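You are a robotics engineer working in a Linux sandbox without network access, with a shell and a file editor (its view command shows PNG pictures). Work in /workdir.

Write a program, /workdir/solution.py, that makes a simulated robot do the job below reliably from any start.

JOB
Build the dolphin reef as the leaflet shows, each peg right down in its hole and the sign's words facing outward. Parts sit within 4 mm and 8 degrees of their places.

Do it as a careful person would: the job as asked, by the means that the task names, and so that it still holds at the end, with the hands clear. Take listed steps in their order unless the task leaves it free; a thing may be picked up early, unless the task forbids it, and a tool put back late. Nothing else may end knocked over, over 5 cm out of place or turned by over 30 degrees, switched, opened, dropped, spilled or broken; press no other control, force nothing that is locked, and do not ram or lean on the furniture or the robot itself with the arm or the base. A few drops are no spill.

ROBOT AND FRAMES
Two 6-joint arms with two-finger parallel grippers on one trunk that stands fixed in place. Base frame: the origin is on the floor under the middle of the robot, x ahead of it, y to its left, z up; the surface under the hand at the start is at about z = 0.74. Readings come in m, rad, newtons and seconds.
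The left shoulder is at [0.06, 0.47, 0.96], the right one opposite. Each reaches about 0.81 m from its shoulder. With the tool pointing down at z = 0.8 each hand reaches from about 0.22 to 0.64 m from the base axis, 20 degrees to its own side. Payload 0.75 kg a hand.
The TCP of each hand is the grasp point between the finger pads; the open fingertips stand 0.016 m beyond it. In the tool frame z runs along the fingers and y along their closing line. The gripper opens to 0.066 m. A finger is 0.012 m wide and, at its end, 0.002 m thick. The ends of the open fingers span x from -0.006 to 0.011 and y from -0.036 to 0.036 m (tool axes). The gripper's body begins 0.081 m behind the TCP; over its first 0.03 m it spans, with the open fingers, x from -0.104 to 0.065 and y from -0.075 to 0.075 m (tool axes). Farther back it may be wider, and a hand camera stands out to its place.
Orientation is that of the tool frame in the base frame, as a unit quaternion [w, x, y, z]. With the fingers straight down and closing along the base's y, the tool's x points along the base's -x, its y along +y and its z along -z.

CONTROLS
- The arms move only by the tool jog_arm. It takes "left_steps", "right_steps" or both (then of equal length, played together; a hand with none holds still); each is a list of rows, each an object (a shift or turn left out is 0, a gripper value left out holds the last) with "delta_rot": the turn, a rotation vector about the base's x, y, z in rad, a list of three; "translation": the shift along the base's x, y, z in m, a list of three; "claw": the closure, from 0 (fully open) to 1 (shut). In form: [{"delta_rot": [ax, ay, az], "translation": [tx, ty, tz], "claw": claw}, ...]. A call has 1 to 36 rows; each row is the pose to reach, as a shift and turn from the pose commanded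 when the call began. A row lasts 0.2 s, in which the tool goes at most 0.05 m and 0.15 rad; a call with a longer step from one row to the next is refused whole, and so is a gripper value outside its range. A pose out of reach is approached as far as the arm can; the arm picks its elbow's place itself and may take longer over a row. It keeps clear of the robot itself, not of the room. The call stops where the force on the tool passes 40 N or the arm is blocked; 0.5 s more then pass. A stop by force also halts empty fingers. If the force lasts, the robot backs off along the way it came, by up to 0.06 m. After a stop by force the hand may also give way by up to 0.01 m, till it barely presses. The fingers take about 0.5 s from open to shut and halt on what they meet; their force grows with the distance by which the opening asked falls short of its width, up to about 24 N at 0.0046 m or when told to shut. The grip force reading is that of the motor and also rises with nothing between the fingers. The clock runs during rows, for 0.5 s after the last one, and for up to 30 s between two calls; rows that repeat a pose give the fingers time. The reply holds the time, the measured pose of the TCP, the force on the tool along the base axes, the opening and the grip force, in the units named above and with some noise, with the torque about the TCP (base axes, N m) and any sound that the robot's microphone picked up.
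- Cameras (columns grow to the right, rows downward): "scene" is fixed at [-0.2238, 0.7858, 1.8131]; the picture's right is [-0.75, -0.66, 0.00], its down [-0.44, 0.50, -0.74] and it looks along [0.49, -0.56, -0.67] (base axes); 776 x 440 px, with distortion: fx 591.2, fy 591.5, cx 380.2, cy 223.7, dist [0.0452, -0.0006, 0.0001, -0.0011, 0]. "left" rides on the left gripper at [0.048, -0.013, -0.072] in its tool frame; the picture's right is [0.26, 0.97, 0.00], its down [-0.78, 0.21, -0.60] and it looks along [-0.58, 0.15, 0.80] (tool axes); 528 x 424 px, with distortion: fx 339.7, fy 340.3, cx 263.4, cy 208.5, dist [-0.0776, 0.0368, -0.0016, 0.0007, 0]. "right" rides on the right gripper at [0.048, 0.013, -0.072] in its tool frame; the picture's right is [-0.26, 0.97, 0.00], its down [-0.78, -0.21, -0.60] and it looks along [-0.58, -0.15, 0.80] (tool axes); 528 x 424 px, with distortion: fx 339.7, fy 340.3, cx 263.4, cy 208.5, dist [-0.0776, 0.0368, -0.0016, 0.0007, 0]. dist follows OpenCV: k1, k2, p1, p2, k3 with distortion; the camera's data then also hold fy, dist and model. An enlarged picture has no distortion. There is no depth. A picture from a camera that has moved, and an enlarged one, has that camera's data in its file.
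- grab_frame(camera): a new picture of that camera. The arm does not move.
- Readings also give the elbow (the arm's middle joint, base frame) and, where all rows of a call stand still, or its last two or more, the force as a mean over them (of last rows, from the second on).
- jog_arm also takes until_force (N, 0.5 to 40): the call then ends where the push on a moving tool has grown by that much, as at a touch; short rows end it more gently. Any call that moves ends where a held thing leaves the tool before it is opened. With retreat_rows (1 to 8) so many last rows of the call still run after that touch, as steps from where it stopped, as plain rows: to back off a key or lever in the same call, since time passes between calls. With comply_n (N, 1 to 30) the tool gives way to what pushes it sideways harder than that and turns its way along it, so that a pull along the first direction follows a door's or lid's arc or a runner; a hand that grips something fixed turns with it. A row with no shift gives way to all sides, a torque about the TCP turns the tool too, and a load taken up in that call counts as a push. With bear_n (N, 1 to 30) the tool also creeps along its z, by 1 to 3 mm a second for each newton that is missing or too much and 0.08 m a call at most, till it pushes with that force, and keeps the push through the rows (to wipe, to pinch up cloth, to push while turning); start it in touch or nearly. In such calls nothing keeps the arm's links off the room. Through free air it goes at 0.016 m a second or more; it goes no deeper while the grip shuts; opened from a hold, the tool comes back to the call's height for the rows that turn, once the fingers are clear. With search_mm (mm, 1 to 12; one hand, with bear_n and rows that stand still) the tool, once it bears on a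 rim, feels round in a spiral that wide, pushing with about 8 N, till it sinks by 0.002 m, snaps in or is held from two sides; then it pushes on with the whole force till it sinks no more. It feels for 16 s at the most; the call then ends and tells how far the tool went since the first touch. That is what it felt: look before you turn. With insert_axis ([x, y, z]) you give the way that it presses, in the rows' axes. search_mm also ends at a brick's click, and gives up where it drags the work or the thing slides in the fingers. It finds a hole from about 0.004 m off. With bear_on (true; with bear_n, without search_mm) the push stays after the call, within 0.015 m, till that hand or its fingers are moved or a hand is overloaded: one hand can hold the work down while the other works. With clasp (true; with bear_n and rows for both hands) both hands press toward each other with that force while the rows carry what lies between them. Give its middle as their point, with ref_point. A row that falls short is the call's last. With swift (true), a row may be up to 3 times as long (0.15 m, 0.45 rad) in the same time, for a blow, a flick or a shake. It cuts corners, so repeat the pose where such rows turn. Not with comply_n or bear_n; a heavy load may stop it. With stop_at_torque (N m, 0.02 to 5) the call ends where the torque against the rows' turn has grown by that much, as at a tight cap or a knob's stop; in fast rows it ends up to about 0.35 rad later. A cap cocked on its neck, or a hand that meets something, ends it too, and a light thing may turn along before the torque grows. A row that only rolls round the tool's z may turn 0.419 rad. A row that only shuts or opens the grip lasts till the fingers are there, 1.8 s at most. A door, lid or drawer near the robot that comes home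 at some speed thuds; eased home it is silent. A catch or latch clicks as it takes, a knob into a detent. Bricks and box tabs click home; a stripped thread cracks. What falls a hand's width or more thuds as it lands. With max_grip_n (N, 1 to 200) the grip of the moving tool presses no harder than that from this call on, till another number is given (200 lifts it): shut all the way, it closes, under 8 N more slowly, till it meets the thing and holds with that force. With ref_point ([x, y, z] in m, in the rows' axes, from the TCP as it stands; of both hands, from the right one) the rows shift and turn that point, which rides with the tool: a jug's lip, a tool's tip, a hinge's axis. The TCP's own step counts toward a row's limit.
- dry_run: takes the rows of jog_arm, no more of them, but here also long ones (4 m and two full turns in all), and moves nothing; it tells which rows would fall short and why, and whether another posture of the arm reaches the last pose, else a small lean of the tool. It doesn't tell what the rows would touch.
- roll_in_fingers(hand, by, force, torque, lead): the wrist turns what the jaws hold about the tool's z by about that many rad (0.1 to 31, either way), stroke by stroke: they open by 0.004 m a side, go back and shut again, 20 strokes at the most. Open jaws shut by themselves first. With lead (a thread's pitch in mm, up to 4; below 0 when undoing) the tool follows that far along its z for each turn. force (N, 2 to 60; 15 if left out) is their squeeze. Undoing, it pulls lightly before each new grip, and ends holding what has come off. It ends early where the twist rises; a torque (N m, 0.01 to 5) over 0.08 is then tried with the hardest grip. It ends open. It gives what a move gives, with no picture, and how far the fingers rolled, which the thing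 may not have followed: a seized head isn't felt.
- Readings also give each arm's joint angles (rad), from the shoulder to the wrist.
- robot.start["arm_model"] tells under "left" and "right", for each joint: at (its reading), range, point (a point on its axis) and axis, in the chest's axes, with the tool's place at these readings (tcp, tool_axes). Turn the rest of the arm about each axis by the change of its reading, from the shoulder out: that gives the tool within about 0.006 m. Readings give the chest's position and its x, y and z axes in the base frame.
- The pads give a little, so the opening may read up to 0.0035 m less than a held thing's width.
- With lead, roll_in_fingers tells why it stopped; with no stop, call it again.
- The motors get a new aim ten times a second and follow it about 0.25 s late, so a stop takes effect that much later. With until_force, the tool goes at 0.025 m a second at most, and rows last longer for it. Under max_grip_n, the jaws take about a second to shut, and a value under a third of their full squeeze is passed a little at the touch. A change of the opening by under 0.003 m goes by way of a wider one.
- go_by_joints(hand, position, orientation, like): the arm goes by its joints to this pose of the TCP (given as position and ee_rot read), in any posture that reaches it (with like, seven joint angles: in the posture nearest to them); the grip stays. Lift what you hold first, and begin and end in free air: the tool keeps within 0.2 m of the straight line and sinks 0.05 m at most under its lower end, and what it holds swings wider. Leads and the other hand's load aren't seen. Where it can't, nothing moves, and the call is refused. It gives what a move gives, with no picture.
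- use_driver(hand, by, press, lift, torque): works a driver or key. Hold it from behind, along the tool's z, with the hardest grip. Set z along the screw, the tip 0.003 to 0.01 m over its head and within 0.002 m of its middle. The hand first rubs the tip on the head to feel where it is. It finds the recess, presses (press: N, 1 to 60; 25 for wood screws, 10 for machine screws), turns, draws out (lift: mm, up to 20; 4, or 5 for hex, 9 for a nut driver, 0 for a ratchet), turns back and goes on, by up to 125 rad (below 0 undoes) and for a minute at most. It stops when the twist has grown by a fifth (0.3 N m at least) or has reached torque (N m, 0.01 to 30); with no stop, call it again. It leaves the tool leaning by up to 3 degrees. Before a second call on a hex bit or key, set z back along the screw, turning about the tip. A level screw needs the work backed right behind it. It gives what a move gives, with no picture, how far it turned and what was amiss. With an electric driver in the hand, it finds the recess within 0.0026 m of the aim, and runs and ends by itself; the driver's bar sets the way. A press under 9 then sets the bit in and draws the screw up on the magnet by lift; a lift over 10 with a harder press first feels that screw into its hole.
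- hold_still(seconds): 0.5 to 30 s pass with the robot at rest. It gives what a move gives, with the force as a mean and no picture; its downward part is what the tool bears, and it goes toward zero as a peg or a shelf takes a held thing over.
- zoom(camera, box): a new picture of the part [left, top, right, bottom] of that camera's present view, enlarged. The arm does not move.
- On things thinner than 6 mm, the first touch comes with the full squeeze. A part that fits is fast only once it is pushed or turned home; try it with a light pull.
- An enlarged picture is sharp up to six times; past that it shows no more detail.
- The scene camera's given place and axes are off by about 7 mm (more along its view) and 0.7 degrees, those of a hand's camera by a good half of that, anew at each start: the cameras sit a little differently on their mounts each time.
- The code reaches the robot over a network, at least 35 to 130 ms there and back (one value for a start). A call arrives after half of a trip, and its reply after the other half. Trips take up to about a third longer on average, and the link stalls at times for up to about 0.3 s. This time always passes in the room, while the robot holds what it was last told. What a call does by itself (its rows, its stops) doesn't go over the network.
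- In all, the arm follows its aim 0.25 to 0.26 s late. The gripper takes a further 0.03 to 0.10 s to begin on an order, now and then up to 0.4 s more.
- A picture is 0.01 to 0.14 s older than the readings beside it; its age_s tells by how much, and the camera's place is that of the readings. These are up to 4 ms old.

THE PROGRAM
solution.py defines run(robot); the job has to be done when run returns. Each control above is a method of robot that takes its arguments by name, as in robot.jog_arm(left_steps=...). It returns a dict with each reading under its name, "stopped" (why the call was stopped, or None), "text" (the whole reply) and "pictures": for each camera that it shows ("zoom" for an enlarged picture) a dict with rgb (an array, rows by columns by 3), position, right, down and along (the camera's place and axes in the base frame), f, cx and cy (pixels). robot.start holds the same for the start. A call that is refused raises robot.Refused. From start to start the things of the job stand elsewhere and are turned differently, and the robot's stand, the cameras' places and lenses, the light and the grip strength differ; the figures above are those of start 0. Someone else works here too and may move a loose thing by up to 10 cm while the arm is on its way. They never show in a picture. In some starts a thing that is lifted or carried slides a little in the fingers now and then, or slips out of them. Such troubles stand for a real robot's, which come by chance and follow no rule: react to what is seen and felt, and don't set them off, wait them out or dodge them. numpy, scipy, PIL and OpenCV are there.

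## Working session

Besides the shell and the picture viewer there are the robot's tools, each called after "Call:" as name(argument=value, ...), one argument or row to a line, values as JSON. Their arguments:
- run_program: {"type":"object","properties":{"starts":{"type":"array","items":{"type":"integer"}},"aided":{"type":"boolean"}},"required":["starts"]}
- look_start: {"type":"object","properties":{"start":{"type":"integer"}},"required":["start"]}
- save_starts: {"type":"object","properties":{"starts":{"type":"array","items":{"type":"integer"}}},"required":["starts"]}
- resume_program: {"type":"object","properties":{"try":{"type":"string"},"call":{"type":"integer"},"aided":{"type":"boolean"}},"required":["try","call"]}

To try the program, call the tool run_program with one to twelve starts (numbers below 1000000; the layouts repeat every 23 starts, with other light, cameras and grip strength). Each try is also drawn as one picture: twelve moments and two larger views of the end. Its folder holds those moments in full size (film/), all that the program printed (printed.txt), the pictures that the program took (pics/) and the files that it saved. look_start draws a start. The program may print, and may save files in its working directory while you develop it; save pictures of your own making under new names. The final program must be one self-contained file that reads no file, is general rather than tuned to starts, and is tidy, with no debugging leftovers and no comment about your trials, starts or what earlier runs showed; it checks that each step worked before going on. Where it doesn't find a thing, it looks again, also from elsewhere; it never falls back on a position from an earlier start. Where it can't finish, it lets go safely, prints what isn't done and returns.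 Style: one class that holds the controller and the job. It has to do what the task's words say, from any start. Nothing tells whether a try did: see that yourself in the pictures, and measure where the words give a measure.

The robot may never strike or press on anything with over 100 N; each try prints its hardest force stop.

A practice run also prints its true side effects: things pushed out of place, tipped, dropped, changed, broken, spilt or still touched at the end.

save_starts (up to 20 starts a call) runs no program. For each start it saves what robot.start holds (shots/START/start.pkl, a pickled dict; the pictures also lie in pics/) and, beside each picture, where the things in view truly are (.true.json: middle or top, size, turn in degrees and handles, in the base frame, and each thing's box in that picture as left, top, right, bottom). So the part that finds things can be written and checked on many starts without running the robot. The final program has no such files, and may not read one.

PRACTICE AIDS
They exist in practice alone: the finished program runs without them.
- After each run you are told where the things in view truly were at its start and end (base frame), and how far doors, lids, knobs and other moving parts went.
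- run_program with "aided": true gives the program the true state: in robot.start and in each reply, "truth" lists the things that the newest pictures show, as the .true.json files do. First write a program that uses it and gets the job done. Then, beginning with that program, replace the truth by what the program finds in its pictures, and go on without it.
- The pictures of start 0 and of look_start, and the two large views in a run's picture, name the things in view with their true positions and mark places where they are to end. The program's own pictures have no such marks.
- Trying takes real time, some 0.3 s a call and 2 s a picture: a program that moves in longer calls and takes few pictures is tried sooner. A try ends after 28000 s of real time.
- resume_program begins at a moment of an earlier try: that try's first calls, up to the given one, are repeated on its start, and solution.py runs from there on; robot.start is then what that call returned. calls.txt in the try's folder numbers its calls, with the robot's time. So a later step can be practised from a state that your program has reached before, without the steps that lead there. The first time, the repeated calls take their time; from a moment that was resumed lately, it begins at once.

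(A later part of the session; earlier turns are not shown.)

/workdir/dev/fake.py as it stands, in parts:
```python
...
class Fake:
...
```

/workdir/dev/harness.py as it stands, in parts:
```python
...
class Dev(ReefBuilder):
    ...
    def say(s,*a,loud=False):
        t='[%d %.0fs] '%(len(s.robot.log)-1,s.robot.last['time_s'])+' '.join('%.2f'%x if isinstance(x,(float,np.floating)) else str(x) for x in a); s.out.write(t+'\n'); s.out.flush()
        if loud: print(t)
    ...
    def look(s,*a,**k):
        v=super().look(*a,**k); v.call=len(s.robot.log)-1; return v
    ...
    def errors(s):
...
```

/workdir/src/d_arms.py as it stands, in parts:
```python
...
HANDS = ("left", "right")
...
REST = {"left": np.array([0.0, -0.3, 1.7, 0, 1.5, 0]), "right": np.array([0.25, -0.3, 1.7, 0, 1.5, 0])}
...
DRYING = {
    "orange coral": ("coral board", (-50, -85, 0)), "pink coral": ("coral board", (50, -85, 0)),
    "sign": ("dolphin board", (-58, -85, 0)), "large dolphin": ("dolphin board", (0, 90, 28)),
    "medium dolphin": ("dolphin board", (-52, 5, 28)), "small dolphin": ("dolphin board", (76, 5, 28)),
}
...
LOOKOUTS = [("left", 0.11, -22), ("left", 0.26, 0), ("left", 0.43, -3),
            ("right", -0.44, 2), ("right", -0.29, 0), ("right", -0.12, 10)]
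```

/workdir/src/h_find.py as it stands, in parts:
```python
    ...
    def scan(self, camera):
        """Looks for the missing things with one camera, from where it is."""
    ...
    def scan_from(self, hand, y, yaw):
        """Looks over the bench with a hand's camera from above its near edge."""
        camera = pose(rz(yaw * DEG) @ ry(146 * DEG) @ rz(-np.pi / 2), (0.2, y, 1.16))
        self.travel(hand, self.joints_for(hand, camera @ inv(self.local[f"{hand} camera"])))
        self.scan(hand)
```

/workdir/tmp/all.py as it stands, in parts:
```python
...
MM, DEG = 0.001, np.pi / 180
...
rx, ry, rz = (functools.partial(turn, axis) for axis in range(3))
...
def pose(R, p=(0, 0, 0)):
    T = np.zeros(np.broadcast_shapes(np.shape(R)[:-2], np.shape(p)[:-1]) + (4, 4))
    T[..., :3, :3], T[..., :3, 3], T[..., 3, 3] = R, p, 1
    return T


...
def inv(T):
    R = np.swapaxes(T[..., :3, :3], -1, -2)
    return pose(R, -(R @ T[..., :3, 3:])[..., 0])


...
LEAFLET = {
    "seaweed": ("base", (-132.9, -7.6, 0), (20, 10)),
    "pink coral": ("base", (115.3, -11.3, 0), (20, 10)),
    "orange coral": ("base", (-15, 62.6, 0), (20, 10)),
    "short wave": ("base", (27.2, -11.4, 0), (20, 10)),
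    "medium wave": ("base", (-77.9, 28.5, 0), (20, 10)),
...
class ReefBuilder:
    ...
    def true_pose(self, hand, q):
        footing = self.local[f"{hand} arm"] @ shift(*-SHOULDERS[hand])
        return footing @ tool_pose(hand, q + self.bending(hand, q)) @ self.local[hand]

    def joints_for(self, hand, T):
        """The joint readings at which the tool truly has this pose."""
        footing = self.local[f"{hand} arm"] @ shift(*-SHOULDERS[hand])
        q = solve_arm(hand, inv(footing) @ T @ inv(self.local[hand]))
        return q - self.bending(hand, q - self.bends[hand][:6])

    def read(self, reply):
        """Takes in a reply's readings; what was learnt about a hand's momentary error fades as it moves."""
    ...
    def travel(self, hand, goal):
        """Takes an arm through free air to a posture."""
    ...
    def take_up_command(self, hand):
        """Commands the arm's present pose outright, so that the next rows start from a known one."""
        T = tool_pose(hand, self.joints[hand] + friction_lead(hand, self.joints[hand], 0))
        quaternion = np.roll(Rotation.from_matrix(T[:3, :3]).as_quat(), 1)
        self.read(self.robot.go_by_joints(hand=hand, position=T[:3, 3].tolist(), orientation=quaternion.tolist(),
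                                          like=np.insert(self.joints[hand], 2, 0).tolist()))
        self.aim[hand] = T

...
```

```bash
cd /workdir && cat src/g_plan.py src/h_find.py dev/harness.py dev/e9.py tmp/t.py
```

```text
    # ------------------------------------------------------------ planning

    def seat(self, part):
        """The pose in which a part is right down in its hole; a plant may stand either way round."""
        on, at, _ = LEAFLET[part]
        T = self.place(on) @ shift(*np.array(at) * MM)
        backwards = part in PLANTS and part in self.local and self.place(part)[:3, 0] @ T[:3, 0] < 0
        return T @ pose(rz(np.pi * backwards))

    def grip_costs(self, hand, part, T, grips):
        """How awkward each grip is for taking or leaving the part at a pose; infinite where it cannot be done."""
        tools = T @ grips.pose
        q = self.joints_for(hand, np.array([tools, shift(0, 0, 0.035) @ tools, tools @ shift(0, 0, -0.02),
                                            tools @ shift(0, 0, -STANDOFF)]))
        costs = np.where((np.abs(q - q[0]).max((0, 2)) < 0.9) & (grips.opening > 0), posture_cost(q).max(0), np.inf)
        able = np.isfinite(costs)
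        if able.any():
            gaps = self.clearance(hand, q[:, able], grips.opening[able], (part,), alone=True).min(0)
            costs[able] += tightness(gaps, 2 * MM)
        return costs

    def meeting_costs(self, hand, part, meetings, grips):
        """How awkward each grip is with the part at each of some poses in the air."""
        tools = meetings[:, None] @ grips.pose
        q = self.joints_for(hand, tools)
        costs = posture_cost(q)
        able = costs < 3
        behind, (centres, radii, _) = self.joints_for(hand, tools[able] @ shift(0, 0, -STANDOFF)), hand_balls(hand)
        gaps = self.free_room(apply(tools[able], centres[-17::2]), radii[-17::2], (part,))
        smooth = np.abs(behind - q[able]).max(1) < 0.7
        costs[able] = np.maximum(costs[able], posture_cost(behind)) + tightness(gaps * smooth, 0.02)
        return np.where(able, costs, np.inf)

    def plan_onward(self, hand, part, grips, handovers):
        """For each grip, the best way to the part's hole: its cost, where to carry the part, and the next grip."""
        seats = self.seat(part) @ pose(rz(np.pi * np.arange(1 + (part in PLANTS))))
        costs = np.array([self.grip_costs(hand, part, T, grips) for T in seats]) + grips.cost + grips.pose[:, 2, 0]
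        plans = [(column.min(), seats[column.argmin()], None) for column in costs.T]
        if not handovers:
            return plans
        later = np.array([plan[0] for plan in self.plan_onward(OTHER[hand], part, self.grips[part], handovers - 1)])
        ranked = np.argsort(later)[:np.isfinite(later).sum()]
        if not len(ranked):
            return plans
        tried = np.r_[ranked[:90], self.random.permutation(ranked[90:])[:90]]
        takes, later = self.grips[part][tried], later[tried] + HANDOVER_COST
        heights = self.random.uniform(0.9, 1.06, 250)
        meetings = shift(0.33, 0, heights) @ pose(Rotation.random(len(heights), self.random).as_matrix())
        meetings = meetings @ shift(*-self.solids[part].centre)
        giving = self.meeting_costs(hand, part, meetings, grips) + 6 * (heights[:, None] - 0.9) + 0.2 * grips.cost
        taking = self.meeting_costs(OTHER[hand], part, meetings, takes) + later
        takers = gripper_balls(OTHER[hand], takes.pose, takes.width)
        for k in np.flatnonzero(costs.min(0) > later.min()):
            gaps = ball_gaps(*takers, *gripper_balls(hand, grips[k].pose, grips[k].width))
            totals = giving[:, k, None] + taking + tightness(gaps, 4 * MM)
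            meeting, take = np.unravel_index(totals.argmin(), totals.shape)
            if totals.min() < plans[k][0]:
                plans[k] = totals.min(), meetings[meeting], takes[take]
        return plans

    def plan_pick(self, part):
        """The hand and the grip with which a part is best taken from where it is."""
        grips, slews = self.grips[part], np.array([0, -0.2, 0.2, -0.4, 0.4][:1 if self.parent[part] else 5])
        variants, best = [askew(grips, self.fields[part], slew) for slew in slews], (np.inf, None, None)
        picks = {hand: np.array([self.grip_costs(hand, part, self.place(part), variant) for variant in variants])
                 + 12 * np.abs(slews)[:, None] for hand in HANDS}
        for handovers, (hand, costs) in itertools.product(range(5), picks.items()):
            able = np.flatnonzero(costs.min(0) + handovers * (HANDOVER_COST + 2) < best[0])
            if len(able):
                totals = costs[:, able] + [plan[0] for plan in self.plan_onward(hand, part, grips[able], handovers)]
                slew, k = np.unravel_index(totals.argmin(), totals.shape)
                if totals.min() < best[0]:
                    best = totals.min(), hand, variants[slew][able[k]]
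        if best[1] is None:
            raise Trouble(f"no hand can get the {part} to its hole")
        return best

    def viewpoint(self, hand, points, skip=None, distance=0.2, dislike=lambda sight: 0):
        """A posture in which the hand's camera sees the points, or None; dislike rates the lines of sight."""
        grid = np.meshgrid(np.arange(0, 360, 15) * DEG, np.array([12, 22, 35, 50, 70]) * DEG,
                           distance * np.array([1, 1.4, 2]), np.arange(0, 360, 20) * DEG, indexing="ij")
        bearing, dip, far, roll = (values.reshape(-1, 18) for values in grid)
        R = rz(bearing) @ ry(np.pi / 2 + dip) @ rz(roll)
        eyes = points.mean(0) - far[..., None] * R[..., 2]
        q = self.joints_for(hand, pose(R @ rx(-0.33), eyes) @ inv(self.local[f"{hand} camera"]))
        costs = 0.5 * posture_cost(q) + 0.1 * np.nan_to_num(norm(q - self.joints[hand])) + 4 * far + dislike(R[..., 2])
        screens, best = self.screens(f"{hand} camera"), (np.inf, None)
        for k in np.argsort(costs.min(1)):
            if costs[k].min() >= best[0]:
                break
            hidden = 1 - in_sight(screens, eyes[k, 0], points, skip).mean()
            able = costs[k] + 5 * hidden < best[0]
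            if hidden < 0.6 and able.any():
                able[able] = self.clearance(hand, q[k, able]) > 0.025
                if able.any():
                    best = costs[k, able].min() + 5 * hidden, q[k, able][costs[k, able].argmin()]
        return best[1]

    # ------------------------------------------------------------ finding

    def forget(self, name):
        for child in [child for child in self.things() if self.parent[child] == name]:
            self.forget(child)
        self.local.pop(name, None)
        self.parent.pop(name, None)

    def support(self, point):
        """The height of what lies under a point: a fixture's top or the table."""
        for name in set(FIXTURES) & set(self.local):
            if distances(self.fields[name], apply(inv(self.place(name)), point) * (1, 1, 0) - 0.01 * UP) < 0:
                return self.place(name)[2, 3]
        return TABLE

    def watch(self, camera, part=None, at=None, size=None):
        """Takes a picture and fits the camera to its own fingers and to all that stands still, but for the part."""
        view = self.look(camera, at, size)
        if at is None:
            self.fit([view], [finger for finger, (hand, _) in FINGERS.items() if hand == camera])
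        view.qualities = self.fit([view], [n for n in self.things() if n != part and self.parent[n] not in HANDS], 0.3)
        return view

    def blobs(self, view, name):
        """Places on the bench where the view shows a thing's colour and nothing known accounts for it."""
        solid, camera, cell = self.solids[name], self.place(view.camera), 4 * MM
        grid = np.stack(np.meshgrid(np.arange(0.18, 0.86, cell), np.arange(-0.7, 0.62, cell), [TABLE + 0.02]), -1)[:, :, 0]
        pixels = project(view, apply(inv(camera), grid)).astype(np.float32)
        colours = cv2.remap(blurred(view, 2), pixels.clip(-9, 2000), None, cv2.INTER_LINEAR, None, cv2.BORDER_REPLICATE)
        score = likeness(colours, solid.piece_paints[0]) * np.all((pixels > 0) & (pixels < view.size), -1)
        solids, *balls = self.screens(view.camera)
        if name in LEAFLET:
            around = cv2.medianBlur(colours.clip(0, 255).astype(np.uint8), 25)
            score *= np.minimum(norm(np.log((colours + 15) / (around + 15.0))) / 0.4, 1) ** 2
            solids = {other: solid for other, solid in solids.items() if other not in FIXTURES}
        tinted = score > 0.1
        score[tinted] *= in_sight((solids, *balls), camera[:3, 3], 1.05 * grid[tinted] - 0.05 * camera[:3, 3])
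        score, spots = cv2.GaussianBlur(score, (0, 0), 10 if name in FIXTURES else 3.5), []
        while score.max() > 0.2 and len(spots) < 6:
            spots.append(grid.reshape(-1, 3)[score.argmax()])
            score[norm(grid - spots[-1]) < max(solid.radius, 0.05)] = 0
        return spots

    def guesses(self, view, name, spot):
        """The resting poses near a spot in which a thing's outline fits the view best, with their scores."""
        solid, camera, floor, found = self.solids[name], self.place(view.camera), self.support(spot), []
        eye, screens = camera[:3, 3], self.screens(view.camera)
        step = int(np.clip(view.f / norm(spot - eye) * (6 if name in FIXTURES else 1.6) * MM, 1, 6))

        def centred(T, pixel):
            ray = camera[:3, :3] @ np.r_[pixel - view.centre, view.f]
            return shift(*(eye + ray * (floor + apply(T, solid.centre)[2] - eye[2]) / ray[2])[:2], floor) @ T

        pixel = project(view, apply(inv(camera), spot))
        for rest, yaw in itertools.product(self.rests[name], range(-135, -40, 5) if name in FIXTURES else range(0, 360, 15)):
            T = inv(camera) @ centred(pose(rz(yaw * DEG)) @ rest, pixel)
            points, normals, edges = outline(solid, inv(T)[:3, 3], solid.radius / (20 if name in FIXTURES else 10))
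            scores = shift_scores(view, *pixel_gradients(view, T, points, normals)[:2], solid.paint[edges], step, 22)
            offset = step * (np.array(np.unravel_index(scores.argmax(), scores.shape)[::-1]) - 22)
            found.append((scores.max(), name, centred(pose(rz(yaw * DEG)) @ rest, pixel + offset)))
        return sorted(found, key=lambda guess: -guess[0])[:5]

    def identify(self, view, names, spot):
        """Finds which of some unplaced things the view shows near a spot, if any, and how it lies."""
        best = prior = self.belief()
        quality, guesses = 0, [guess for name in names for guess in self.guesses(view, name, spot)]
        for score, name, T in guesses:
            if score > max(0.22, 0.8 * max(guess[0] for guess in guesses)):
                self.believe(prior)
                self.put(name, None, T, 0, 0)
                level, free = pose(T[:3, :3].T, self.solids[name].centre), 0.01 if T[2, 2] > 0.999 else 1
                self.loosen(name, (60, 60, 8 * free), (8 * free, 8 * free, 12), level)
                self.refine([view], [name], self.belief(), np.zeros(STATES), 6)
                fit = self.agreement(view, name)
                if fit > quality:
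                    quality, best = fit, self.belief()
        self.believe(best if quality > GOOD_FIT else prior)
        return quality > GOOD_FIT

    def agreement(self, view, name):
        """How well a thing's outline lies on the view's edges; less where much of it is hidden."""
        trace = self.trace(view, name, self.screens(view.camera))
        if trace is None:
            return 0
        step = int(np.clip(0.7 * MM / trace.pixel_size, 1, 3))
        edges = find_edges(view, trace.pixels, trace.directions, trace.paints, step, 4)
        return match_edges(*edges, np.zeros(len(trace.pixels)), 1.5 * step)[1].mean() * min(1, 0.3 + trace.share)

    def scan_board(self, camera, board):
        """Looks whether missing parts stand in their holes on a drying board."""
        parts = [part for part, (on, _) in DRYING.items() if on == board and part not in self.local]
        for part in parts:
            self.put(part, board, shift(*np.array(DRYING[part][1]) * MM), (1, 1, 0.3), (1, 1, 1.5))
        if parts:
            view = self.look(camera, self.middle(board), 0.3)
            self.fit([view], [board, *parts])
            for part in [part for part in parts if self.agreement(view, part) < FAIR_FIT]:
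                self.forget(part)

    def scan_colour(self, camera, view, names):
        """Looks at the view's blobs for the missing ones of some things that are painted alike."""
        tried = []
        while (names := [name for name in names if name not in self.local]) and len(tried) < len(names) + 2:
            spots = [s for s in self.blobs(view, names[0]) if all(norm(s - other) > 0.04 for other in tried)]
            if not spots:
                break
            if not self.identify(view if names[0] in FIXTURES else self.look(camera, spots[0], 0.22), names, spots[0]):
                tried.append(spots[0])

    def scan(self, camera):
        """Looks for the missing things with one camera, from where it is."""
        view = self.watch(camera)
        for names in (FIXTURES[:1], FIXTURES[1:]):
            self.scan_colour(camera, view, names)
        for board in FIXTURES[1:]:
            if board in self.local and self.agreement(view, board) > FAIR_FIT:
                self.scan_board(camera, board)
        for paint in PAINTS:
            self.scan_colour(camera, view, [part for part in LEAFLET if self.solids[part].piece_paints[0] == paint])

    def scan_from(self, hand, y, yaw):
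        """Looks over the bench with a hand's camera from above its near edge."""
        camera = pose(rz(yaw * DEG) @ ry(146 * DEG) @ rz(-np.pi / 2), (0.2, y, 1.16))
        self.travel(hand, self.joints_for(hand, camera @ inv(self.local[f"{hand} camera"])))
        self.scan(hand)


import pickle,time,copy,os,traceback
np.set_printoptions(precision=1,suppress=True,linewidth=200)
TN={'green seaweed':'seaweed','pegged turtle':'turtle','title sign':'sign','large leaping dolphin':'large dolphin','medium leaping dolphin':'medium dolphin','small leaping dolphin':'small dolphin','reef base':'base'}
def tname(t): return ('coral board' if t['centre'][1]>0 else 'dolphin board') if t['name']=='drying board' else TN.get(t['name'],t['name'])
def tw(T): x=to_twist(T); return np.r_[x[:3]/MM,x[3:]/DEG]
class Tap:
    def __init__(s,robot):
        s.robot=robot; s.start=robot.start; s.Refused=robot.Refused; s.log=[]; s.truth={}; s.note('start',{},robot.start)
    def note(s,name,kw,r):
        o={k:v for k,v in r.items() if k!='pictures'}; o['pictures']={c:{k:v for k,v in p.items() if k!='rgb'} for c,p in r.get('pictures',{}).items()}
        s.log.append((name,kw,o))
        if 'left_position' in r: s.last=r
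        for t in r.get('truth',[]): s.truth[tname(t)]=t
    def __getattr__(s,name):
        def f(**kw):
            r=getattr(s.robot,name)(**kw); s.note(name,kw,r); return r
        return f
def overlay(b,view,names=None,scale=1):
    im=cv2.resize(np.clip(view.image[:,:,::-1],0,255).astype(np.uint8),None,fx=scale,fy=scale,interpolation=cv2.INTER_CUBIC)
    for t in b.traces([view],names or b.things()+list(FINGERS),3/scale):
        u=np.round((t.pixels+.5)*scale-.5).astype(int); im[u[:,1],u[:,0]]=(0,0,255) if t.name=='seaweed' else (0,255,0)
    return im
KEEP=('local','parent','bends','cov','joints','opening','aim')
class Dev(ReefBuilder):
    def __init__(s,robot):
        s.t0=time.time(); s.out=open('dev.txt','w'); s.snaps=[]; super().__init__(Tap(robot))
    def say(s,*a,loud=False):
        t='[%d %.0fs] '%(len(s.robot.log)-1,s.robot.last['time_s'])+' '.join('%.2f'%x if isinstance(x,(float,np.floating)) else str(x) for x in a); s.out.write(t+'\n'); s.out.flush()
        if loud: print(t)
    def state(s): return copy.deepcopy({k:getattr(s,k) for k in KEEP})
    def look(s,*a,**k):
        v=super().look(*a,**k); v.call=len(s.robot.log)-1; return v
    def fit(s,views,names,*a,**k):
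        st=s.state(); cam=views[0].camera; T0={n:s.relative(n,cam)[0] for n in names}; t=time.process_time(); q=super().fit(views,names,*a,**k)
        s.snaps.append(dict(calls=[v.call for v in views],names=list(names),before=st,after={k:v for k,v in s.state().items() if k!='cov'},q=q))
        s.say('  fit#%d'%(len(s.snaps)-1),cam,'; '.join('%s %.2f %s'%(n,v,tw(inv(T0[n])@s.relative(n,cam)[0]) if k<2 else '') for k,(n,v) in enumerate(sorted(q.items(),key=lambda x:list(names).index(x[0])))),'%.1fs'%(time.process_time()-t))
        return q
    def agreement(s,view,name):
        a=super().agreement(view,name); s.ag.append((a,name)); return a
    ag=[]
    def identify(s,view,names,spot):
        st=s.state(); t=time.process_time(); s.ag=[]; ok=super().identify(view,names,spot)
        s.snaps.append(dict(calls=[view.call],names=list(names),spot=spot,before=st,after={k:v for k,v in s.state().items() if k!='cov'},q=sorted(s.ag)[::-1]))
        s.say('  identify#%d'%(len(s.snaps)-1),spot*100,ok,*['%s %.2f'%x[::-1] for x in sorted(s.ag)[::-1][:4]] or [names[0]],'%.1fs'%(time.process_time()-t)); return ok
    def scan_board(s,*a):
        s.ag=[]; super().scan_board(*a)
        if s.ag: s.say('  board',*['%s %.2f'%x[::-1] for x in s.ag])
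    def errors(s):
        o=[]
        for n in SHAPES:
            t=s.robot.truth.get(n)
            if n not in s.local: o.append(n+' MISSING'); continue
            if t is None: o.append(n+' no truth'); continue
            T=s.place(n); e=(s.middle(n)-t['centre'])*1000; dy=(np.arctan2(T[1,0],T[0,0])/DEG-t['yaw']+(90 if n in PLANTS else 180))%(180 if n in PLANTS else 360)-(90 if n in PLANTS else 180); dt=np.arccos(min(T[2,2],1))/DEG-t['tilt']
            if norm(e)>6 or abs(dy)>5 or abs(dt)>5: o.append('%s %s yaw %.0f tilt %.0f/%.0f'%(n,e,dy,dt,t['tilt']))
        return '; '.join(o)
    def from_truth(s):
        T=s.robot.truth
        for n in SHAPES:
            if n in T and T[n]['tilt']==0 and n not in s.local:
                P=pose(rz(T[n]['yaw']*DEG),T[n]['centre'])@shift(*-s.solids[n].centre); P[2,3]={'base':.782,'coral board':.76,'dolphin board':.76}.get(n,.76+DRYING[n][1][2]*MM if n in DRYING else .753)
                s.put(n,None,P,(1,1,0.05),(0.02,0.02,0.7))
        for p,(n,at) in DRYING.items():
            if n not in s.local and p in s.local: s.put(n,None,s.place(p)@shift(*-np.array(at)*MM),(1.5,1.5,0.05),(0.02,0.02,0.7))
    def close(s):
        pickle.dump(s.robot.log,open('log.pkl','wb')); pickle.dump(s.snaps,open('snaps.pkl','wb')); print('real %.0f s, cpu %.0f s'%(time.time()-s.t0,time.process_time()))
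def run(robot):
    b=Dev(robot)
    try: main(b)
    finally: b.close()
def main(b):
    for h in HANDS: b.take_up_command(h)
    b.travel('right',REST['right'])
    for l in LOOKOUTS: b.say(l); b.scan_from(*l)
    b.say(b.errors(),loud=True)
from fake import *
os.chdir('/workdir/tmp'); np.set_printoptions(precision=2)
b=Dev(Fake(1))
for hand,y,yaw in LOOKOUTS: print(b.joints_for(hand,pose(rz(yaw * DEG) @ ry(146 * DEG) @ rz(-np.pi / 2), (0.2, y, 1.16))@inv(b.local[hand+' camera'])))
b.scan_from(*LOOKOUTS[0]); b.scan('scene'); print(open('dev.txt').read())
```

```bash
cd /workdir && cat dev/off.py dev/sh.py dev/fake.py dev/feas.py dev/e5.py dev/e6.py
```

```text
import sys,glob; sys.path.insert(0,'/workdir/dev')
from data import load,pic
for f in sorted(glob.glob('/workdir/src/*.py')): pass
SRC=''.join(open(f).read() for f in sorted(glob.glob('/workdir/src/*.py')))+open('/workdir/dev/harness.py').read()
open('/workdir/tmp/all.py','w').write(SRC); exec(compile(SRC,'/workdir/tmp/all.py','exec'))
_df=distance_field
def distance_field(solid):
    import hashlib; f='/workdir/tmp/df_%s.pkl'%hashlib.md5(solid.verts.tobytes()).hexdigest()[:10]
    if not os.path.exists(f): pickle.dump(_df(solid),open(f,'wb'))
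    return pickle.load(open(f,'rb'))
class Run:
    def __init__(s,name):
        s.dir=glob.glob('/workdir/runs/'+name)[-1]; s.L=load(s.dir); st=dict(s.L[0][2]); st['pictures']={c:pic(s.L,0,c) for c in st['pictures']}
        s.b=ReefBuilder(SimpleNamespace(start=st))
        if os.path.exists(s.dir+'/snaps.pkl'): s.snaps=pickle.load(open(s.dir+'/snaps.pkl','rb'))
    def view(s,i):
        c=s.L[i][1]['camera']; return make_view(c if c=='scene' else c+' camera',pic(s.L,i),s.b.whites[c])
    def at(s,k,when='after'):
        s.b.__dict__.update(copy.deepcopy(s.snaps[k]['before'])); s.b.__dict__.update(copy.deepcopy(s.snaps[k][when])); return [s.view(i) for i in s.snaps[k]['calls']]
def sheet(ims,cols=3,out='/workdir/tmp/m.png',scale=1):
    h=max(i.shape[0] for i in ims); w=max(i.shape[1] for i in ims); cols=min(cols,len(ims)); S=np.zeros((-(-len(ims)//cols)*h,cols*w,3),np.uint8)
    for k,i in enumerate(ims): S[k//cols*h:][:i.shape[0],k%cols*w:k%cols*w+i.shape[1]]=i
    cv2.imwrite(out,cv2.resize(S,None,fx=scale,fy=scale,interpolation=cv2.INTER_AREA))
def label(im,t): cv2.putText(im,t,(4,16),0,0.55,(0,0,255),2); return im
def plot(curves,W=1200,H=260,title='',dots=True):
    im=np.full((H,W,3),255,np.uint8); X=np.concatenate([np.asarray(c[0],float) for c in curves]); Y=np.concatenate([np.asarray(c[1],float) for c in curves])
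    x0,x1,y0,y1=np.nanmin(X),np.nanmax(X),np.nanmin(Y),np.nanmax(Y); f=lambda x,y:(int(40+(x-x0)/(x1-x0+1e-9)*(W-50)),int(H-18-(y-y0)/(y1-y0+1e-9)*(H-28)))
    def ticks(a,b,n): s=10**np.floor(np.log10((b-a+1e-9)/n)); s*=next(m for m in (1,2,5,10) if (b-a)/(s*m)<=n); return np.arange(np.ceil(a/s),b/s+1e-9)*s
    for y in ticks(y0,y1,8): cv2.line(im,f(x0,y),f(x1,y),(220,220,220)); cv2.putText(im,'%g'%y,(0,f(0,y)[1]+4),0,0.38,(0,0,0))
    for x in ticks(x0,x1,W//60): cv2.line(im,f(x,y0),f(x,y1),(220,220,220)); cv2.putText(im,'%g'%x,(f(x,0)[0]-8,H-3),0,0.38,(0,0,0))
    for (x,y,*o),c in zip(curves,[(255,0,0),(0,150,0),(0,0,255),(0,0,0),(200,0,200),(0,170,220)]*9):
        P=[f(a,b) for a,b in zip(x,y) if np.isfinite(a+b)]
        if not o: cv2.polylines(im,[np.array(P)],False,c)
        for p in P: cv2.circle(im,p,1+bool(o),c,-1)
    cv2.putText(im,title,(50,14),0,0.5,(0,0,0)); return im
from off import *
R=Run(sys.argv[1]); ims=[]
for a in sys.argv[2:]:
    if a[0]=='c': v=R.view(int(a[1:])); ims.append(label(np.clip(v.image[:,:,::-1],0,255).astype(np.uint8),a)); continue
    for v in R.at(int(a.strip('b')),'before' if 'b' in a else 'after'): ims.append(label(overlay(R.b,v,scale=int(os.environ.get('Z',1))),a))
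sheet(ims,int(os.environ.get('C',3)))
from off import *
import json
def truths(s):
    T={}
    for f in glob.glob(f'/workdir/shots/{s}/pics/*.true.json')+glob.glob(f'/workdir/shots/{s}/*.true.json'):
        d=json.load(open(f)); d=d if isinstance(d,list) else d.get('things',d)
        for t in d: T[tname(t)]=t
    return T
class Fake:
    class Refused(Exception): pass
    def __init__(s,n):
        s.start=pickle.load(open(f'/workdir/shots/{n}/start.pkl','rb')); s.start['truth']=list(truths(n).values())
        s.T={h:read_pose(s.start,h) for h in HANDS}; s.o={h:.066 for h in HANDS}; s.q={h:solve_arm(h,s.T[h]) for h in HANDS}; s.t=0
    def to(s,h,T):
        a=solve_arm(h,T); assert np.isfinite(a).all()
        s.q[h]=np.clip(s.q[h],a-friction_lead(h,a,np.ones(6)),a-friction_lead(h,a,-np.ones(6))); s.T[h]=T
    def reply(s):
        r=dict(stopped=None,text='',pictures={},time_s=s.t)
        for h in HANDS:
            T=tool_pose(h,s.q[h]); r.update({h+'_position':T[:3,3],h+'_ee_rot':np.roll(Rotation.from_matrix(T[:3,:3]).as_quat(),1),h+'_opening':s.o[h],h+'_joint angles':np.insert(s.q[h],2,0),h+'_force':[0,0,0],h+'_finger_force':0})
        return r
    def jog_arm(s,**k):
        for h in HANDS:
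            T0=s.T[h]
            for w in k.get(h+'_steps',[]):
                T=pose(rot(w['delta_rot'])@T0[:3,:3],T0[:3,3]+w['translation']); d=to_twist(inv(s.T[h])@T); assert norm(d[:3])<.05 and norm(d[3:])<.15
                s.to(h,T); s.t+=.2
                if 'claw' in w: s.o[h]=.066*(1-w['claw'])
        s.t+=.5; return s.reply()
    def go_by_joints(s,hand,position,orientation,like): s.to(hand,pose(Rotation.from_quat(np.roll(orientation,-1)).as_matrix(),position)); return s.reply()
    def zoom(s,camera,box): return dict(pictures={'zoom':s.start['pictures'][camera]})
from fake import *
os.chdir('/workdir/tmp')
def chain(b,part):
    t=time.time()
    try: c,h,g=b.plan_pick(part)
    except Trouble: return 'NONE'
    o='%.1f %s'%(c,h[0]); G=b.grips[part]; k=np.abs(G.pose-g.pose).sum((1,2)).argmin()
    if np.abs(G.pose[k]-g.pose).sum()>1e-6: o+='~'
    return o+' %.0fs'%(time.time()-t)
if __name__=='__main__':
  for n in map(int,sys.argv[1:]):
    b=Dev(Fake(n)); b.from_truth()
    for p,(bd,at) in DRYING.items():
        if p not in b.local and bd in b.local: b.put(p,None,b.place(bd)@shift(*np.array(at)*MM),1,1)
        if p in b.local: b.attach(p,bd)
    if 'base' not in b.local: print(n,'no base'); continue
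    out=[]
    for part in LEAFLET:
        out.append(chain(b,part) if part in b.local else '-')
        b.put(part,LEAFLET[part][0],shift(*np.array(LEAFLET[part][1])*MM),1,1)
    print('%2d'%n,' | '.join('%-10s'%o for o in out),flush=True)
def fingers(h): return [f for f in FINGERS if FINGERS[f][0]==h]
def see(b,h,at=None,size=None,part=None,fing=False):
    v=b.look(h,at,size)
    if fing: b.fit([v],fingers(h))
    b.fit([v],[n for n in b.things() if n!=part and b.parent[n] not in HANDS])
    if part: return b.fit([v],[part]).get(part,0)
def calib(b):
    for h in HANDS: b.take_up_command(h)
    b.from_truth()
    for h in HANDS: b.travel(h,REST[h])
    vs=[b.look('scene',b.middle(n),0.3) for n in FIXTURES if n in b.local]; b.from_truth(); b.fit(vs[:1],['base']); b.fit(vs,b.things())
    for h in HANDS:
        for k,n in enumerate(('base',FIXTURES[1+(h=='right')])):
            b.travel(h,b.viewpoint(h,b.middle(n)[None]+[0,0,0.03],n,0.3,lambda s:3*abs(s[...,2]+0.75))); see(b,h,fing=True); b.from_truth()
        b.travel(h,REST[h])
def err(b,h,T): return tw(inv(pose(np.eye(3),T[:3,3]))@b.place(h)@inv(pose(T[:3,:3])))
def pick(b,h,part,k):
    g=b.grips[part]; G=g.poses[k]; b.travel(OTHER[h],REST[OTHER[h]])
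    b.travel(h,b.joints_for(h,b.place(part)@G@shift(0,0,-0.07))); b.say('pre',err(b,h,b.place(part)@G@shift(0,0,-0.07)))
    see(b,h,part=part,fing=True); b.set_opening(h,g.openings[k]); T=b.place(part)@G
    b.glide(h,T@shift(0,0,-0.04)); b.say('mid',err(b,h,T@shift(0,0,-0.04))); b.glide(h,T,0.008); b.say('at',err(b,h,T))
    for i in range(3):
        if norm(err(b,h,T)[:3])<1.5: break
        b.glide(h,T); b.say('fix',err(b,h,T))
    see(b,h,part=part); b.set_opening(h,0); b.say(part,'closed',b.opening[h]*1000,g.widths[k]*1000,b.robot.last[h+'_finger_force'],loud=True)
    b.attach(part,h); b.glide(h,shift(0,0,0.03)@b.place(h),0.005); b.loosen(part,2,4,G@shift(*FINGERTIP)); see(b,h,part=part,fing=True)
def off(b,part,S): return tw(inv(S@shift(0,0,-PEG_LENGTH))@b.place(part)@shift(0,0,-PEG_LENGTH))
def hover(b,h,part,k,seat):
    G=b.grips[part].poses[k]; o=OTHER[h]; tool=lambda z:seat()@shift(0,0,z)@inv(b.local[part])
    b.travel(h,b.joints_for(h,tool(0.035))); own=unit((seat()-b.place(h+' camera'))[:3,3]*[1,1,0])
    q=b.viewpoint(o,apply(seat(),block((-.015,.015),(-.008,.008),(.002,.04))),part,0.2,lambda s:2*abs(s@own)+3*abs(s[...,2]+0.45))
    b.travel(o,q); see(b,o)
    for z in (0.035,0.017):
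        if z<0.03: b.glide(h,tool(z),0.006)
        see(b,o,apply(seat(),[0,0,0.03]),0.13,part); see(b,h,part=part); b.say('hover',off(b,part,seat()),'in hand',tw(inv(G@shift(*FINGERTIP))@inv(b.local[part])@shift(*FINGERTIP)),loud=z<0.03)
    return tool
def peck(b,h,part,seat,tool):
    for n in range(8):
        for i in range(5):
            b.glide(h,tool(0.015),0.004); e=off(b,part,seat()); b.say(' align',e)
            if norm(e[:2])<0.6: break
        b.glide(h,tool(0.007),0.002); e2=off(b,part,seat()); b.say(' peck',n,i,e[:3],'->',e2,b.robot.last[h+'_force'],loud=True)
        if e2[2]<10.5: return True
def main(b):
    calib(b)
    for part in ('seaweed','short wave','sign','turtle','small dolphin'):
        g=b.grips[part]; best=(np.inf,)
        for h in HANDS:
            for flip in (0,1)[:1+(part in PLANTS)]:
                S=b.seat(part)@pose(rz(np.pi*flip)); c=b.grip_costs(h,part,b.place(part),g)+b.grip_costs(h,part,S,g)+g.costs+g.poses[:,2,0]
                if c.min()<best[0]: best=(c.min(),h,c.argmin(),inv(b.place(LEAFLET[part][0]))@S)
        if best[0]==np.inf: b.say(part,'no direct plan',loud=True); continue
        c,h,k,loc=best; seat=lambda:b.place(LEAFLET[part][0])@loc; b.say(part,h,c,g.poses[k][:3,2],apply(g.poses[k],FINGERTIP)*1000,loud=True)
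        pick(b,h,part,k); tool=hover(b,h,part,k,seat); G=g.poses[k]
        def check(t):
            b.loosen(part,0.5,2,G@shift(*FINGERTIP)); b.loosen(h,1,0.3); L=b.local[part]; see(b,h,part=part); see(b,OTHER[h],apply(seat(),[0,0,0.03]),0.13,part)
            b.say(t,off(b,part,seat()),'slip',tw(inv(shift(*FINGERTIP))@b.local[part]@inv(L)@shift(*FINGERTIP)),loud=True)
        ok=peck(b,h,part,seat,tool); check('after peck')
        b.glide(h,tool(-0.004),0.002); b.say('down',off(b,part,seat()),loud=True); check('after down')
        b.follow(h,[b.joints[h]]); b.attach(part,LEAFLET[part][0]); b.set_opening(h,g.openings[k]); b.glide(h,b.place(h)@shift(0,0,-0.07)); b.set_opening(h,WIDE_OPEN)
        b.loosen(part,(0.3,0.3,1),1); see(b,h,part=part); see(b,OTHER[h],apply(seat(),[0,0,0.03]),0.13,part); b.say('end',off(b,part,seat()),loud=True)
def jac(b,h,part,S):
    q=b.joints[h]; f=lambda q:to_twist(inv(S@shift(0,0,-PEG_LENGTH))@b.true_pose(h,q)@b.local[part]@shift(0,0,-PEG_LENGTH))
    return f(q),np.array([(f(q+1e-4*e)-f(q))/1e-4 for e in np.eye(6)]).T
def steer(b,h,part,S,gain=0.7,rows=2):
    e,J=jac(b,h,part,S); W=np.array([1,1,0,0.02,0.02,0.03]); free=[0,3,4,5]
    dq=np.zeros(6); dq[free]=np.linalg.lstsq(J[:,free]*W[:,None],-e*W,rcond=None)[0]
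    b.send(h,[tool_pose(h,solve_arm(h,b.aim[h])+gain*dq)]*rows)
def main(b):
    calib(b)
    for part in ('turtle',):
        g=b.grips[part]; h='right'; c=b.grip_costs(h,part,b.place(part),g)+b.grip_costs(h,part,b.seat(part),g)+g.costs+g.poses[:,2,0]; k=c.argmin(); seat=lambda:b.seat(part)
        b.say(part,h,c.min(),g.poses[k][:3,2],apply(g.poses[k],FINGERTIP)*1000,loud=True)
        pick(b,h,part,k); tool=hover(b,h,part,k,seat); G=g.poses[k]; E=lambda:off(b,part,seat())
        def check(t):
            b.loosen(part,0.5,2,G@shift(*FINGERTIP)); b.loosen(h,1,0.3); L=b.local[part]; see(b,h,part=part); see(b,OTHER[h],apply(seat(),[0,0,0.03]),0.13,part)
            b.say(t,off(b,part,seat()),'slip',tw(inv(shift(*FINGERTIP))@b.local[part]@inv(L)@shift(*FINGERTIP)),loud=True)
        b.glide(h,tool(0.02))
        for name,f in (('hold',lambda:b.read(b.robot.hold_still(seconds=0.5))),('1row',lambda:b.send(h,[b.aim[h]])),('5row',lambda:b.send(h,[b.aim[h]]*5))):
            X=[]
            for i in range(10): f(); X.append(E()); b.say(name,X[-1],(b.joints[h]*1000)%100)
            b.say(name,np.std(X,0)*10,loud=True)
        for method in ('steer','search'):
            res=[]
            for trial in range(8):
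                b.glide(h,tool(0.016),0.004); t0=b.robot.last['time_s']; e0=E(); b.say(method,trial,e0); r0=time.time()
                if method=='steer':
                    b.glide(h,tool(0.005),0.003); b.say('  touch',E())
                    for i in range(14):
                        if E()[2]<10.5: break
                        steer(b,h,part,seat()); b.say('  steer',E(),b.robot.last[h+'_force'])
                    res.append('%d/%.0f(%.1f,%.1f)'%(i,E()[2],*E()[:2]))
                else:
                    r=b.robot.jog_arm(right_steps=[{}]*3,bear_n=8,search_mm=4,insert_axis=[0,0,-1]); b.read(r); b.say('  ',E(),r['stopped'],r['text'][:200].replace('\n',' '),'...',r['text'][-300:].replace('\n',' '))
                    res.append('%.0fs,%.0fr/%.0f(%.1f,%.1f)'%(r['time_s']-t0,time.time()-r0,E()[2],*E()[:2]))
                    b.aim[h]=read_pose(r,h)
                b.glide(h,tool(0.03),0.005); b.say('  out',E())
                if method=='search': b.take_up_command(h)
            b.say(method,*res,loud=True); check('check')
```

View /workdir/start0/pics/000_scene.png

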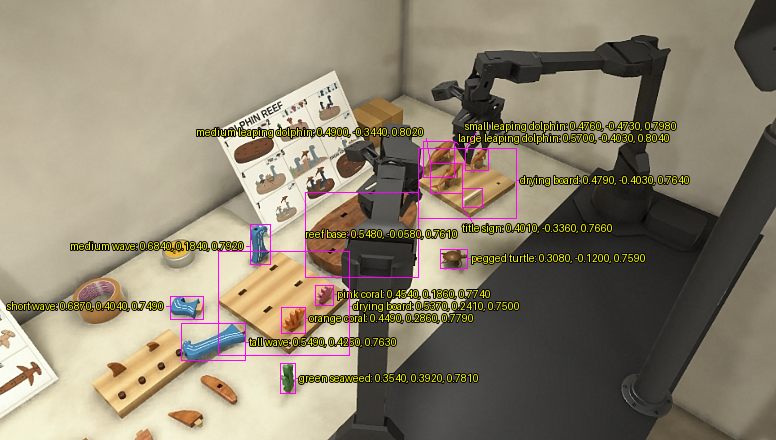

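```bash
cd /workdir && cat > tmp/t.py <<'E'
from fake import *
os.chdir('/workdir/tmp'); np.set_printoptions(precision=2)
b=Dev(Fake(1))
def foot(hand,q):
    T=b.true_pose(hand,np.array(q))@b.local[hand+' camera']; o=[]
    for u,v in ((0,0),(528,0),(528,300),(0,300)):
        r=T[:3,:3]@[u-263,v-208,340]; o.append((T[:3,3]+r*(0.76-T[2,3])/r[2])[:2])
    return T,o
for hand,q in [('left',(0.75,0.1,1.15,0,2.0,0.5)),('left',(0.35,-0.1,1.2,0,2.1,0.3)),('left',(0.5,-0.45,1.75,0,2.1,0.3)),('right',(0.7,0.1,1.15,0,2.0,0.5)),('right',(0.25,-0.1,1.3,0,2.1,0.1)),('right',(0.4,-0.45,1.75,0,2.1,0.1))]:
    T,o=foot(hand,q); print(hand,q,T[:3,3],'right',T[:3,0],'along',T[:3,2],*o)
for hand,y,yaw in LOOKOUTS:
    q=b.joints_for(hand,pose(rz(yaw * DEG) @ ry(146 * DEG) @ rz(np.pi / 2), (0.2, y, 1.16))@inv(b.local[hand+' camera'])); print(q,*foot(hand,q)[1])
E
./py tmp/t.py
```

```text
left (0.75, 0.1, 1.15, 0, 2.0, 0.5) [0.27 0.23 1.22] right [-0.01  1.    0.07] along [ 0.53  0.07 -0.85] [ 0.28 -0.03] [0.28 0.59] [0.81 0.82] [ 0.74 -0.21]
left (0.35, -0.1, 1.2, 0, 2.1, 0.3) [0.28 0.36 1.27] right [-0.21  0.98  0.03] along [ 0.54  0.14 -0.83] [0.37 0.05] [0.23 0.72] [0.75 1.1 ] [ 0.95 -0.06]
left (0.5, -0.45, 1.75, 0, 2.1, 0.3) [0.17 0.38 1.22] right [-0.04  0.99  0.14] along [ 0.4   0.14 -0.91] [0.12 0.15] [0.08 0.79] [0.58 0.99] [0.52 0.06]
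right (0.7, 0.1, 1.15, 0, 2.0, 0.5) [ 0.29 -0.23  1.22] right [ 0.06  1.   -0.08] along [ 0.53 -0.09 -0.84] [ 0.27 -0.59] [0.31 0.03] [0.78 0.18] [ 0.8  -0.86]
right (0.25, -0.1, 1.3, 0, 2.1, 0.1) [ 0.29 -0.39  1.25] right [ 0.1   0.99 -0.06] along [ 0.46 -0.1  -0.88] [ 0.22 -0.76] [ 0.29 -0.1 ] [0.78 0.02] [ 0.73 -1.01]
right (0.4, -0.45, 1.75, 0, 2.1, 0.1) [ 0.18 -0.4   1.22] right [-0.05  0.99 -0.09] along [ 0.39 -0.06 -0.92] [ 0.12 -0.78] [ 0.1  -0.15] [ 0.49 -0.01] [ 0.6  -0.91]
[1.11 0.25 1.15 0.03 1.77 0.47] [ 0.12 -0.14] [0.32 0.35] [0.8  0.36] [ 0.46 -0.49]
[ 0.82 -0.23  1.73  0.03  1.67  0.57] [ 0.22 -0.  ] [0.22 0.53] [0.66 0.72] [ 0.66 -0.2 ]
[ 0.22 -0.52  1.97  0.01  1.74 -0.09] [0.2  0.17] [0.23 0.69] [0.69 0.87] [ 0.64 -0.05]
[ 0.16 -0.53  1.98  0.01  1.74 -0.14] [ 0.23 -0.7 ] [ 0.21 -0.17] [0.65 0.04] [ 0.68 -0.88]
[ 0.74 -0.31  1.81  0.03  1.68  0.49] [ 0.22 -0.55] [ 0.22 -0.02] [0.66 0.17] [ 0.66 -0.75]
[1.07 0.17 1.26 0.04 1.73 0.65] [ 0.26 -0.38] [0.17 0.15] [0.58 0.41] [ 0.73 -0.49]
```

```bash
cd /workdir && python3 - <<'E'
import re
p='src/h_find.py'; s=open(p).read()
s=s.replace('''    def scan(self, camera):
        """Looks for the missing things with one camera, from where it is."""''','''    def scan(self, camera, parts):
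        """Looks for missing fixtures and parts with one camera, from where it is."""''')
s=s.replace("[part for part in LEAFLET if self.solids[part].piece_paints[0] == paint]","[part for part in parts if self.solids[part].piece_paints[0] == paint]")
s=s.replace("def scan_from(self, hand, y, yaw):","def scan_from(self, hand, y, yaw, parts):").replace("self.scan(hand)","self.scan(hand, parts)").replace("rz(-np.pi / 2), (0.2, y, 1.16)","rz(np.pi / 2), (0.2, y, 1.16)")
open(p,'w').write(s)
E
cat > dev/e9.py <<'E'
def main(b):
    for h in HANDS: b.take_up_command(h)
    b.travel('right',REST['right'])
    for l in LOOKOUTS: b.say(l); b.scan_from(*l,[p for p in LEAFLET if p not in DRYING])
    b.say(b.errors(),loud=True)
    b.look('scene')
E
./mk e9
```

```text
1497 solution.py
```

Call:
run_program(
  starts=[0,3,11],
  aided=true,
)

```text
start 0: the program ran to its end; ended at 61 s after 40 calls; force stops 0; side effects: none; picture: runs/013_start0/film.png
truly, at the start (base frame, m): orange coral middle [0.449, 0.286, 0.779], turned -87.0 degrees; pink coral middle [0.454, 0.186, 0.774], turned -87.0 degrees; green seaweed middle [0.354, 0.392, 0.781], turned 110.0 degrees; tall wave middle [0.549, 0.425, 0.763], turned -5.0 degrees; medium wave middle [0.684, 0.184, 0.792], turned -84.0 degrees; short wave middle [0.687, 0.404, 0.749], turned -50.0 degrees; pegged turtle middle [0.308, -0.12, 0.759], turned -140.0 degrees; title sign middle [0.401, -0.336, 0.766], turned -96.0 degrees; large leaping dolphin middle [0.57, -0.403, 0.804], turned -96.0 degrees; medium leaping dolphin middle [0.49, -0.344, 0.802], turned -96.0 degrees; small leaping dolphin middle [0.476, -0.473, 0.798], turned -96.0 degrees; drying board middle [0.537, 0.241, 0.75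], turned -87.0 degrees; reef base middle [0.548, -0.058, 0.761], turned -90.0 degrees; drying board middle [0.479, -0.403, 0.764], turned -96.0 degrees
truly, at the end (base frame, m): orange coral middle [0.449, 0.286, 0.779], turned -87.0 degrees; pink coral middle [0.454, 0.186, 0.774], turned -87.0 degrees; green seaweed middle [0.354, 0.392, 0.781], turned 110.0 degrees; tall wave middle [0.549, 0.425, 0.763], turned -5.0 degrees; medium wave middle [0.684, 0.184, 0.792], turned -84.0 degrees; short wave middle [0.687, 0.404, 0.749], turned -50.0 degrees; pegged turtle middle [0.308, -0.12, 0.759], turned -140.0 degrees; title sign middle [0.401, -0.336, 0.766], turned -96.0 degrees; large leaping dolphin middle [0.57, -0.403, 0.804], turned -96.0 degrees; medium leaping dolphin middle [0.49, -0.344, 0.802], turned -96.0 degrees; small leaping dolphin middle [0.476, -0.473, 0.798], turned -96.0 degrees; hammer snout middle [0.459, 0.484, 0.747], turned -84.0 degrees; side fin middle [0.459, 0.567, 0.748], turned -90.0 degrees
[39 57s] seaweed [5.7 3.1 0.3] yaw -1 tilt 0/0; pink coral [5.5 2.5 0. ] yaw -1 tilt 0/0; orange coral [6.3 2.6 0.4] yaw -1 tilt 0/0; short wave [ 8.3  0.9 -0.9] yaw -0 tilt 0/90; medium wave [ 6.5 -0.6  0.5] yaw -1 tilt 0/0; tall wave MISSING; sign MISSING; small dolphin MISSING; medium dolphin MISSING; large dolphin MISSING; dolphin board MISSING
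real 113 s, cpu 37 s

start 3: the program ran to its end; ended at 40 s after 26 calls; force stops 0; side effects: none; picture: runs/013_start3/film.png
truly, at the start (base frame, m): orange coral middle [0.434, 0.335, 0.779], turned -89.0 degrees; pink coral middle [0.435, 0.235, 0.774], turned -89.0 degrees; green seaweed middle [0.582, 0.457, 0.781], turned 136.0 degrees; tall wave middle [0.628, 0.481, 0.78], turned 91.0 degrees; medium wave middle [0.669, 0.191, 0.792], turned 0.0 degrees; short wave middle [0.688, 0.298, 0.775], turned 122.0 degrees; pegged turtle middle [0.717, -0.271, 0.759], turned -108.0 degrees; title sign middle [0.437, -0.316, 0.766], turned -81.0 degrees; large leaping dolphin middle [0.618, -0.337, 0.804], turned -81.0 degrees; medium leaping dolphin middle [0.526, -0.3, 0.802], turned -81.0 degrees; small leaping dolphin middle [0.546, -0.428, 0.798], turned -81.0 degrees; reef base middle [0.548, -0.008, 0.761], turned -90.0 degrees; drying board middle [0.519, 0.287, 0.75], turned -89.0 degrees; drying board middle [0.53, -0.36, 0.764], turned -81.0 degrees
truly, at the end (base frame, m): orange coral middle [0.434, 0.335, 0.779], turned -89.0 degrees; pink coral middle [0.435, 0.235, 0.774], turned -89.0 degrees; tall wave middle [0.628, 0.481, 0.78], turned 91.0 degrees; medium wave middle [0.669, 0.191, 0.792], turned 0.0 degrees; short wave middle [0.688, 0.298, 0.775], turned 122.0 degrees; pegged turtle middle [0.717, -0.271, 0.759], turned -108.0 degrees; title sign middle [0.437, -0.316, 0.766], turned -81.0 degrees; large leaping dolphin middle [0.618, -0.337, 0.804], turned -81.0 degrees; medium leaping dolphin middle [0.526, -0.3, 0.802], turned -81.0 degrees; small leaping dolphin middle [0.546, -0.428, 0.798],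 turned -81.0 degrees; hammer snout middle [0.459, 0.535, 0.747], turned -84.0 degrees; side fin middle [0.459, 0.617, 0.748], turned -90.0 degrees
[25 40s] seaweed [4.6 5.9 0.3] yaw -1 tilt 0/0; pink coral [ 5.   4.6 -0. ] yaw -0 tilt 0/0; orange coral [4.5 4.9 0.3] yaw -0 tilt 0/0; short wave [5.9 5.9 0.5] yaw 1 tilt 0/0; medium wave [1.2 4.6 9.4] yaw 175 tilt 178/0; tall wave MISSING; sign [6.3 3.2 0.5] yaw -0 tilt 0/0; turtle [ 5.6  2.8 -0.1] yaw 0 tilt 0/0; medium dolphin [ 5.7  2.7 -0.5] yaw -0 tilt 0/0; base [ 5.4  3.3 -0. ] yaw -0 tilt 0/0; coral board [5.2 3.9 0. ] yaw -0 tilt 0/0
real 72 s, cpu 21 s

start 11: the program ran to its end; ended at 58 s after 40 calls; force stops 0; side effects: none; picture: runs/013_start11/film.png
truly, at the start (base frame, m): orange coral middle [0.399, 0.281, 0.779], turned -89.0 degrees; pink coral middle [0.401, 0.181, 0.774], turned -89.0 degrees; green seaweed middle [0.371, 0.069, 0.781], turned 89.0 degrees; tall wave middle [0.485, 0.405, 0.809], turned 83.0 degrees; medium wave middle [0.661, 0.241, 0.749], turned 105.0 degrees; short wave middle [0.737, 0.278, 0.775], turned -56.0 degrees; pegged turtle middle [0.354, -0.509, 0.757], turned -2.0 degrees; title sign middle [0.379, -0.32, 0.766], turned -91.0 degrees; large leaping dolphin middle [0.553, -0.371, 0.804], turned -91.0 degrees; medium leaping dolphin middle [0.469, -0.319, 0.802], turned -91.0 degrees; small leaping dolphin middle [0.467, -0.449, 0.798], turned -91.0 degrees; drying board middle [0.463, -0.379, 0.764], turned -91.0 degrees; drying board middle [0.485, 0.233, 0.75], turned -89.0 degrees; reef base middle [0.548, -0.058, 0.761], turned -90.0 degrees; small taped parcel middle [0.839, -0.425, 0.785], turned -94.0 degrees
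truly, at the end (base frame, m): orange coral middle [0.399, 0.281, 0.779], turned -89.0 degrees; pink coral middle [0.401, 0.181, 0.774], turned -89.0 degrees; green seaweed middle [0.371, 0.069, 0.781], turned 89.0 degrees; tall wave middle [0.485, 0.405, 0.809], turned 83.0 degrees; medium wave middle [0.661, 0.241, 0.749], turned 105.0 degrees; short wave middle [0.737, 0.278, 0.775], turned -56.0 degrees; pegged turtle middle [0.354, -0.509, 0.757], turned -2.0 degrees; title sign middle [0.379, -0.32, 0.766], turned -91.0 degrees; large leaping dolphin middle [0.553, -0.371, 0.804], turned -91.0 degrees; medium leaping dolphin middle [0.469, -0.319, 0.802], turned -91.0 degrees; small leaping dolphin middle [0.467, -0.449, 0.798], turned -91.0 degrees; hammer snout middle [0.459, 0.485, 0.747], turned -84.0 degrees; side fin middle [0.459, 0.567, 0.748], turned -90.0 degrees; reef base middle [0.548, -0.058, 0.761], turned -90.0 degrees
[39 57s] small dolphin MISSING; dolphin board [-5.3 -2.9  0. ] yaw -0 tilt 0/0
real 106 s, cpu 34 s
```

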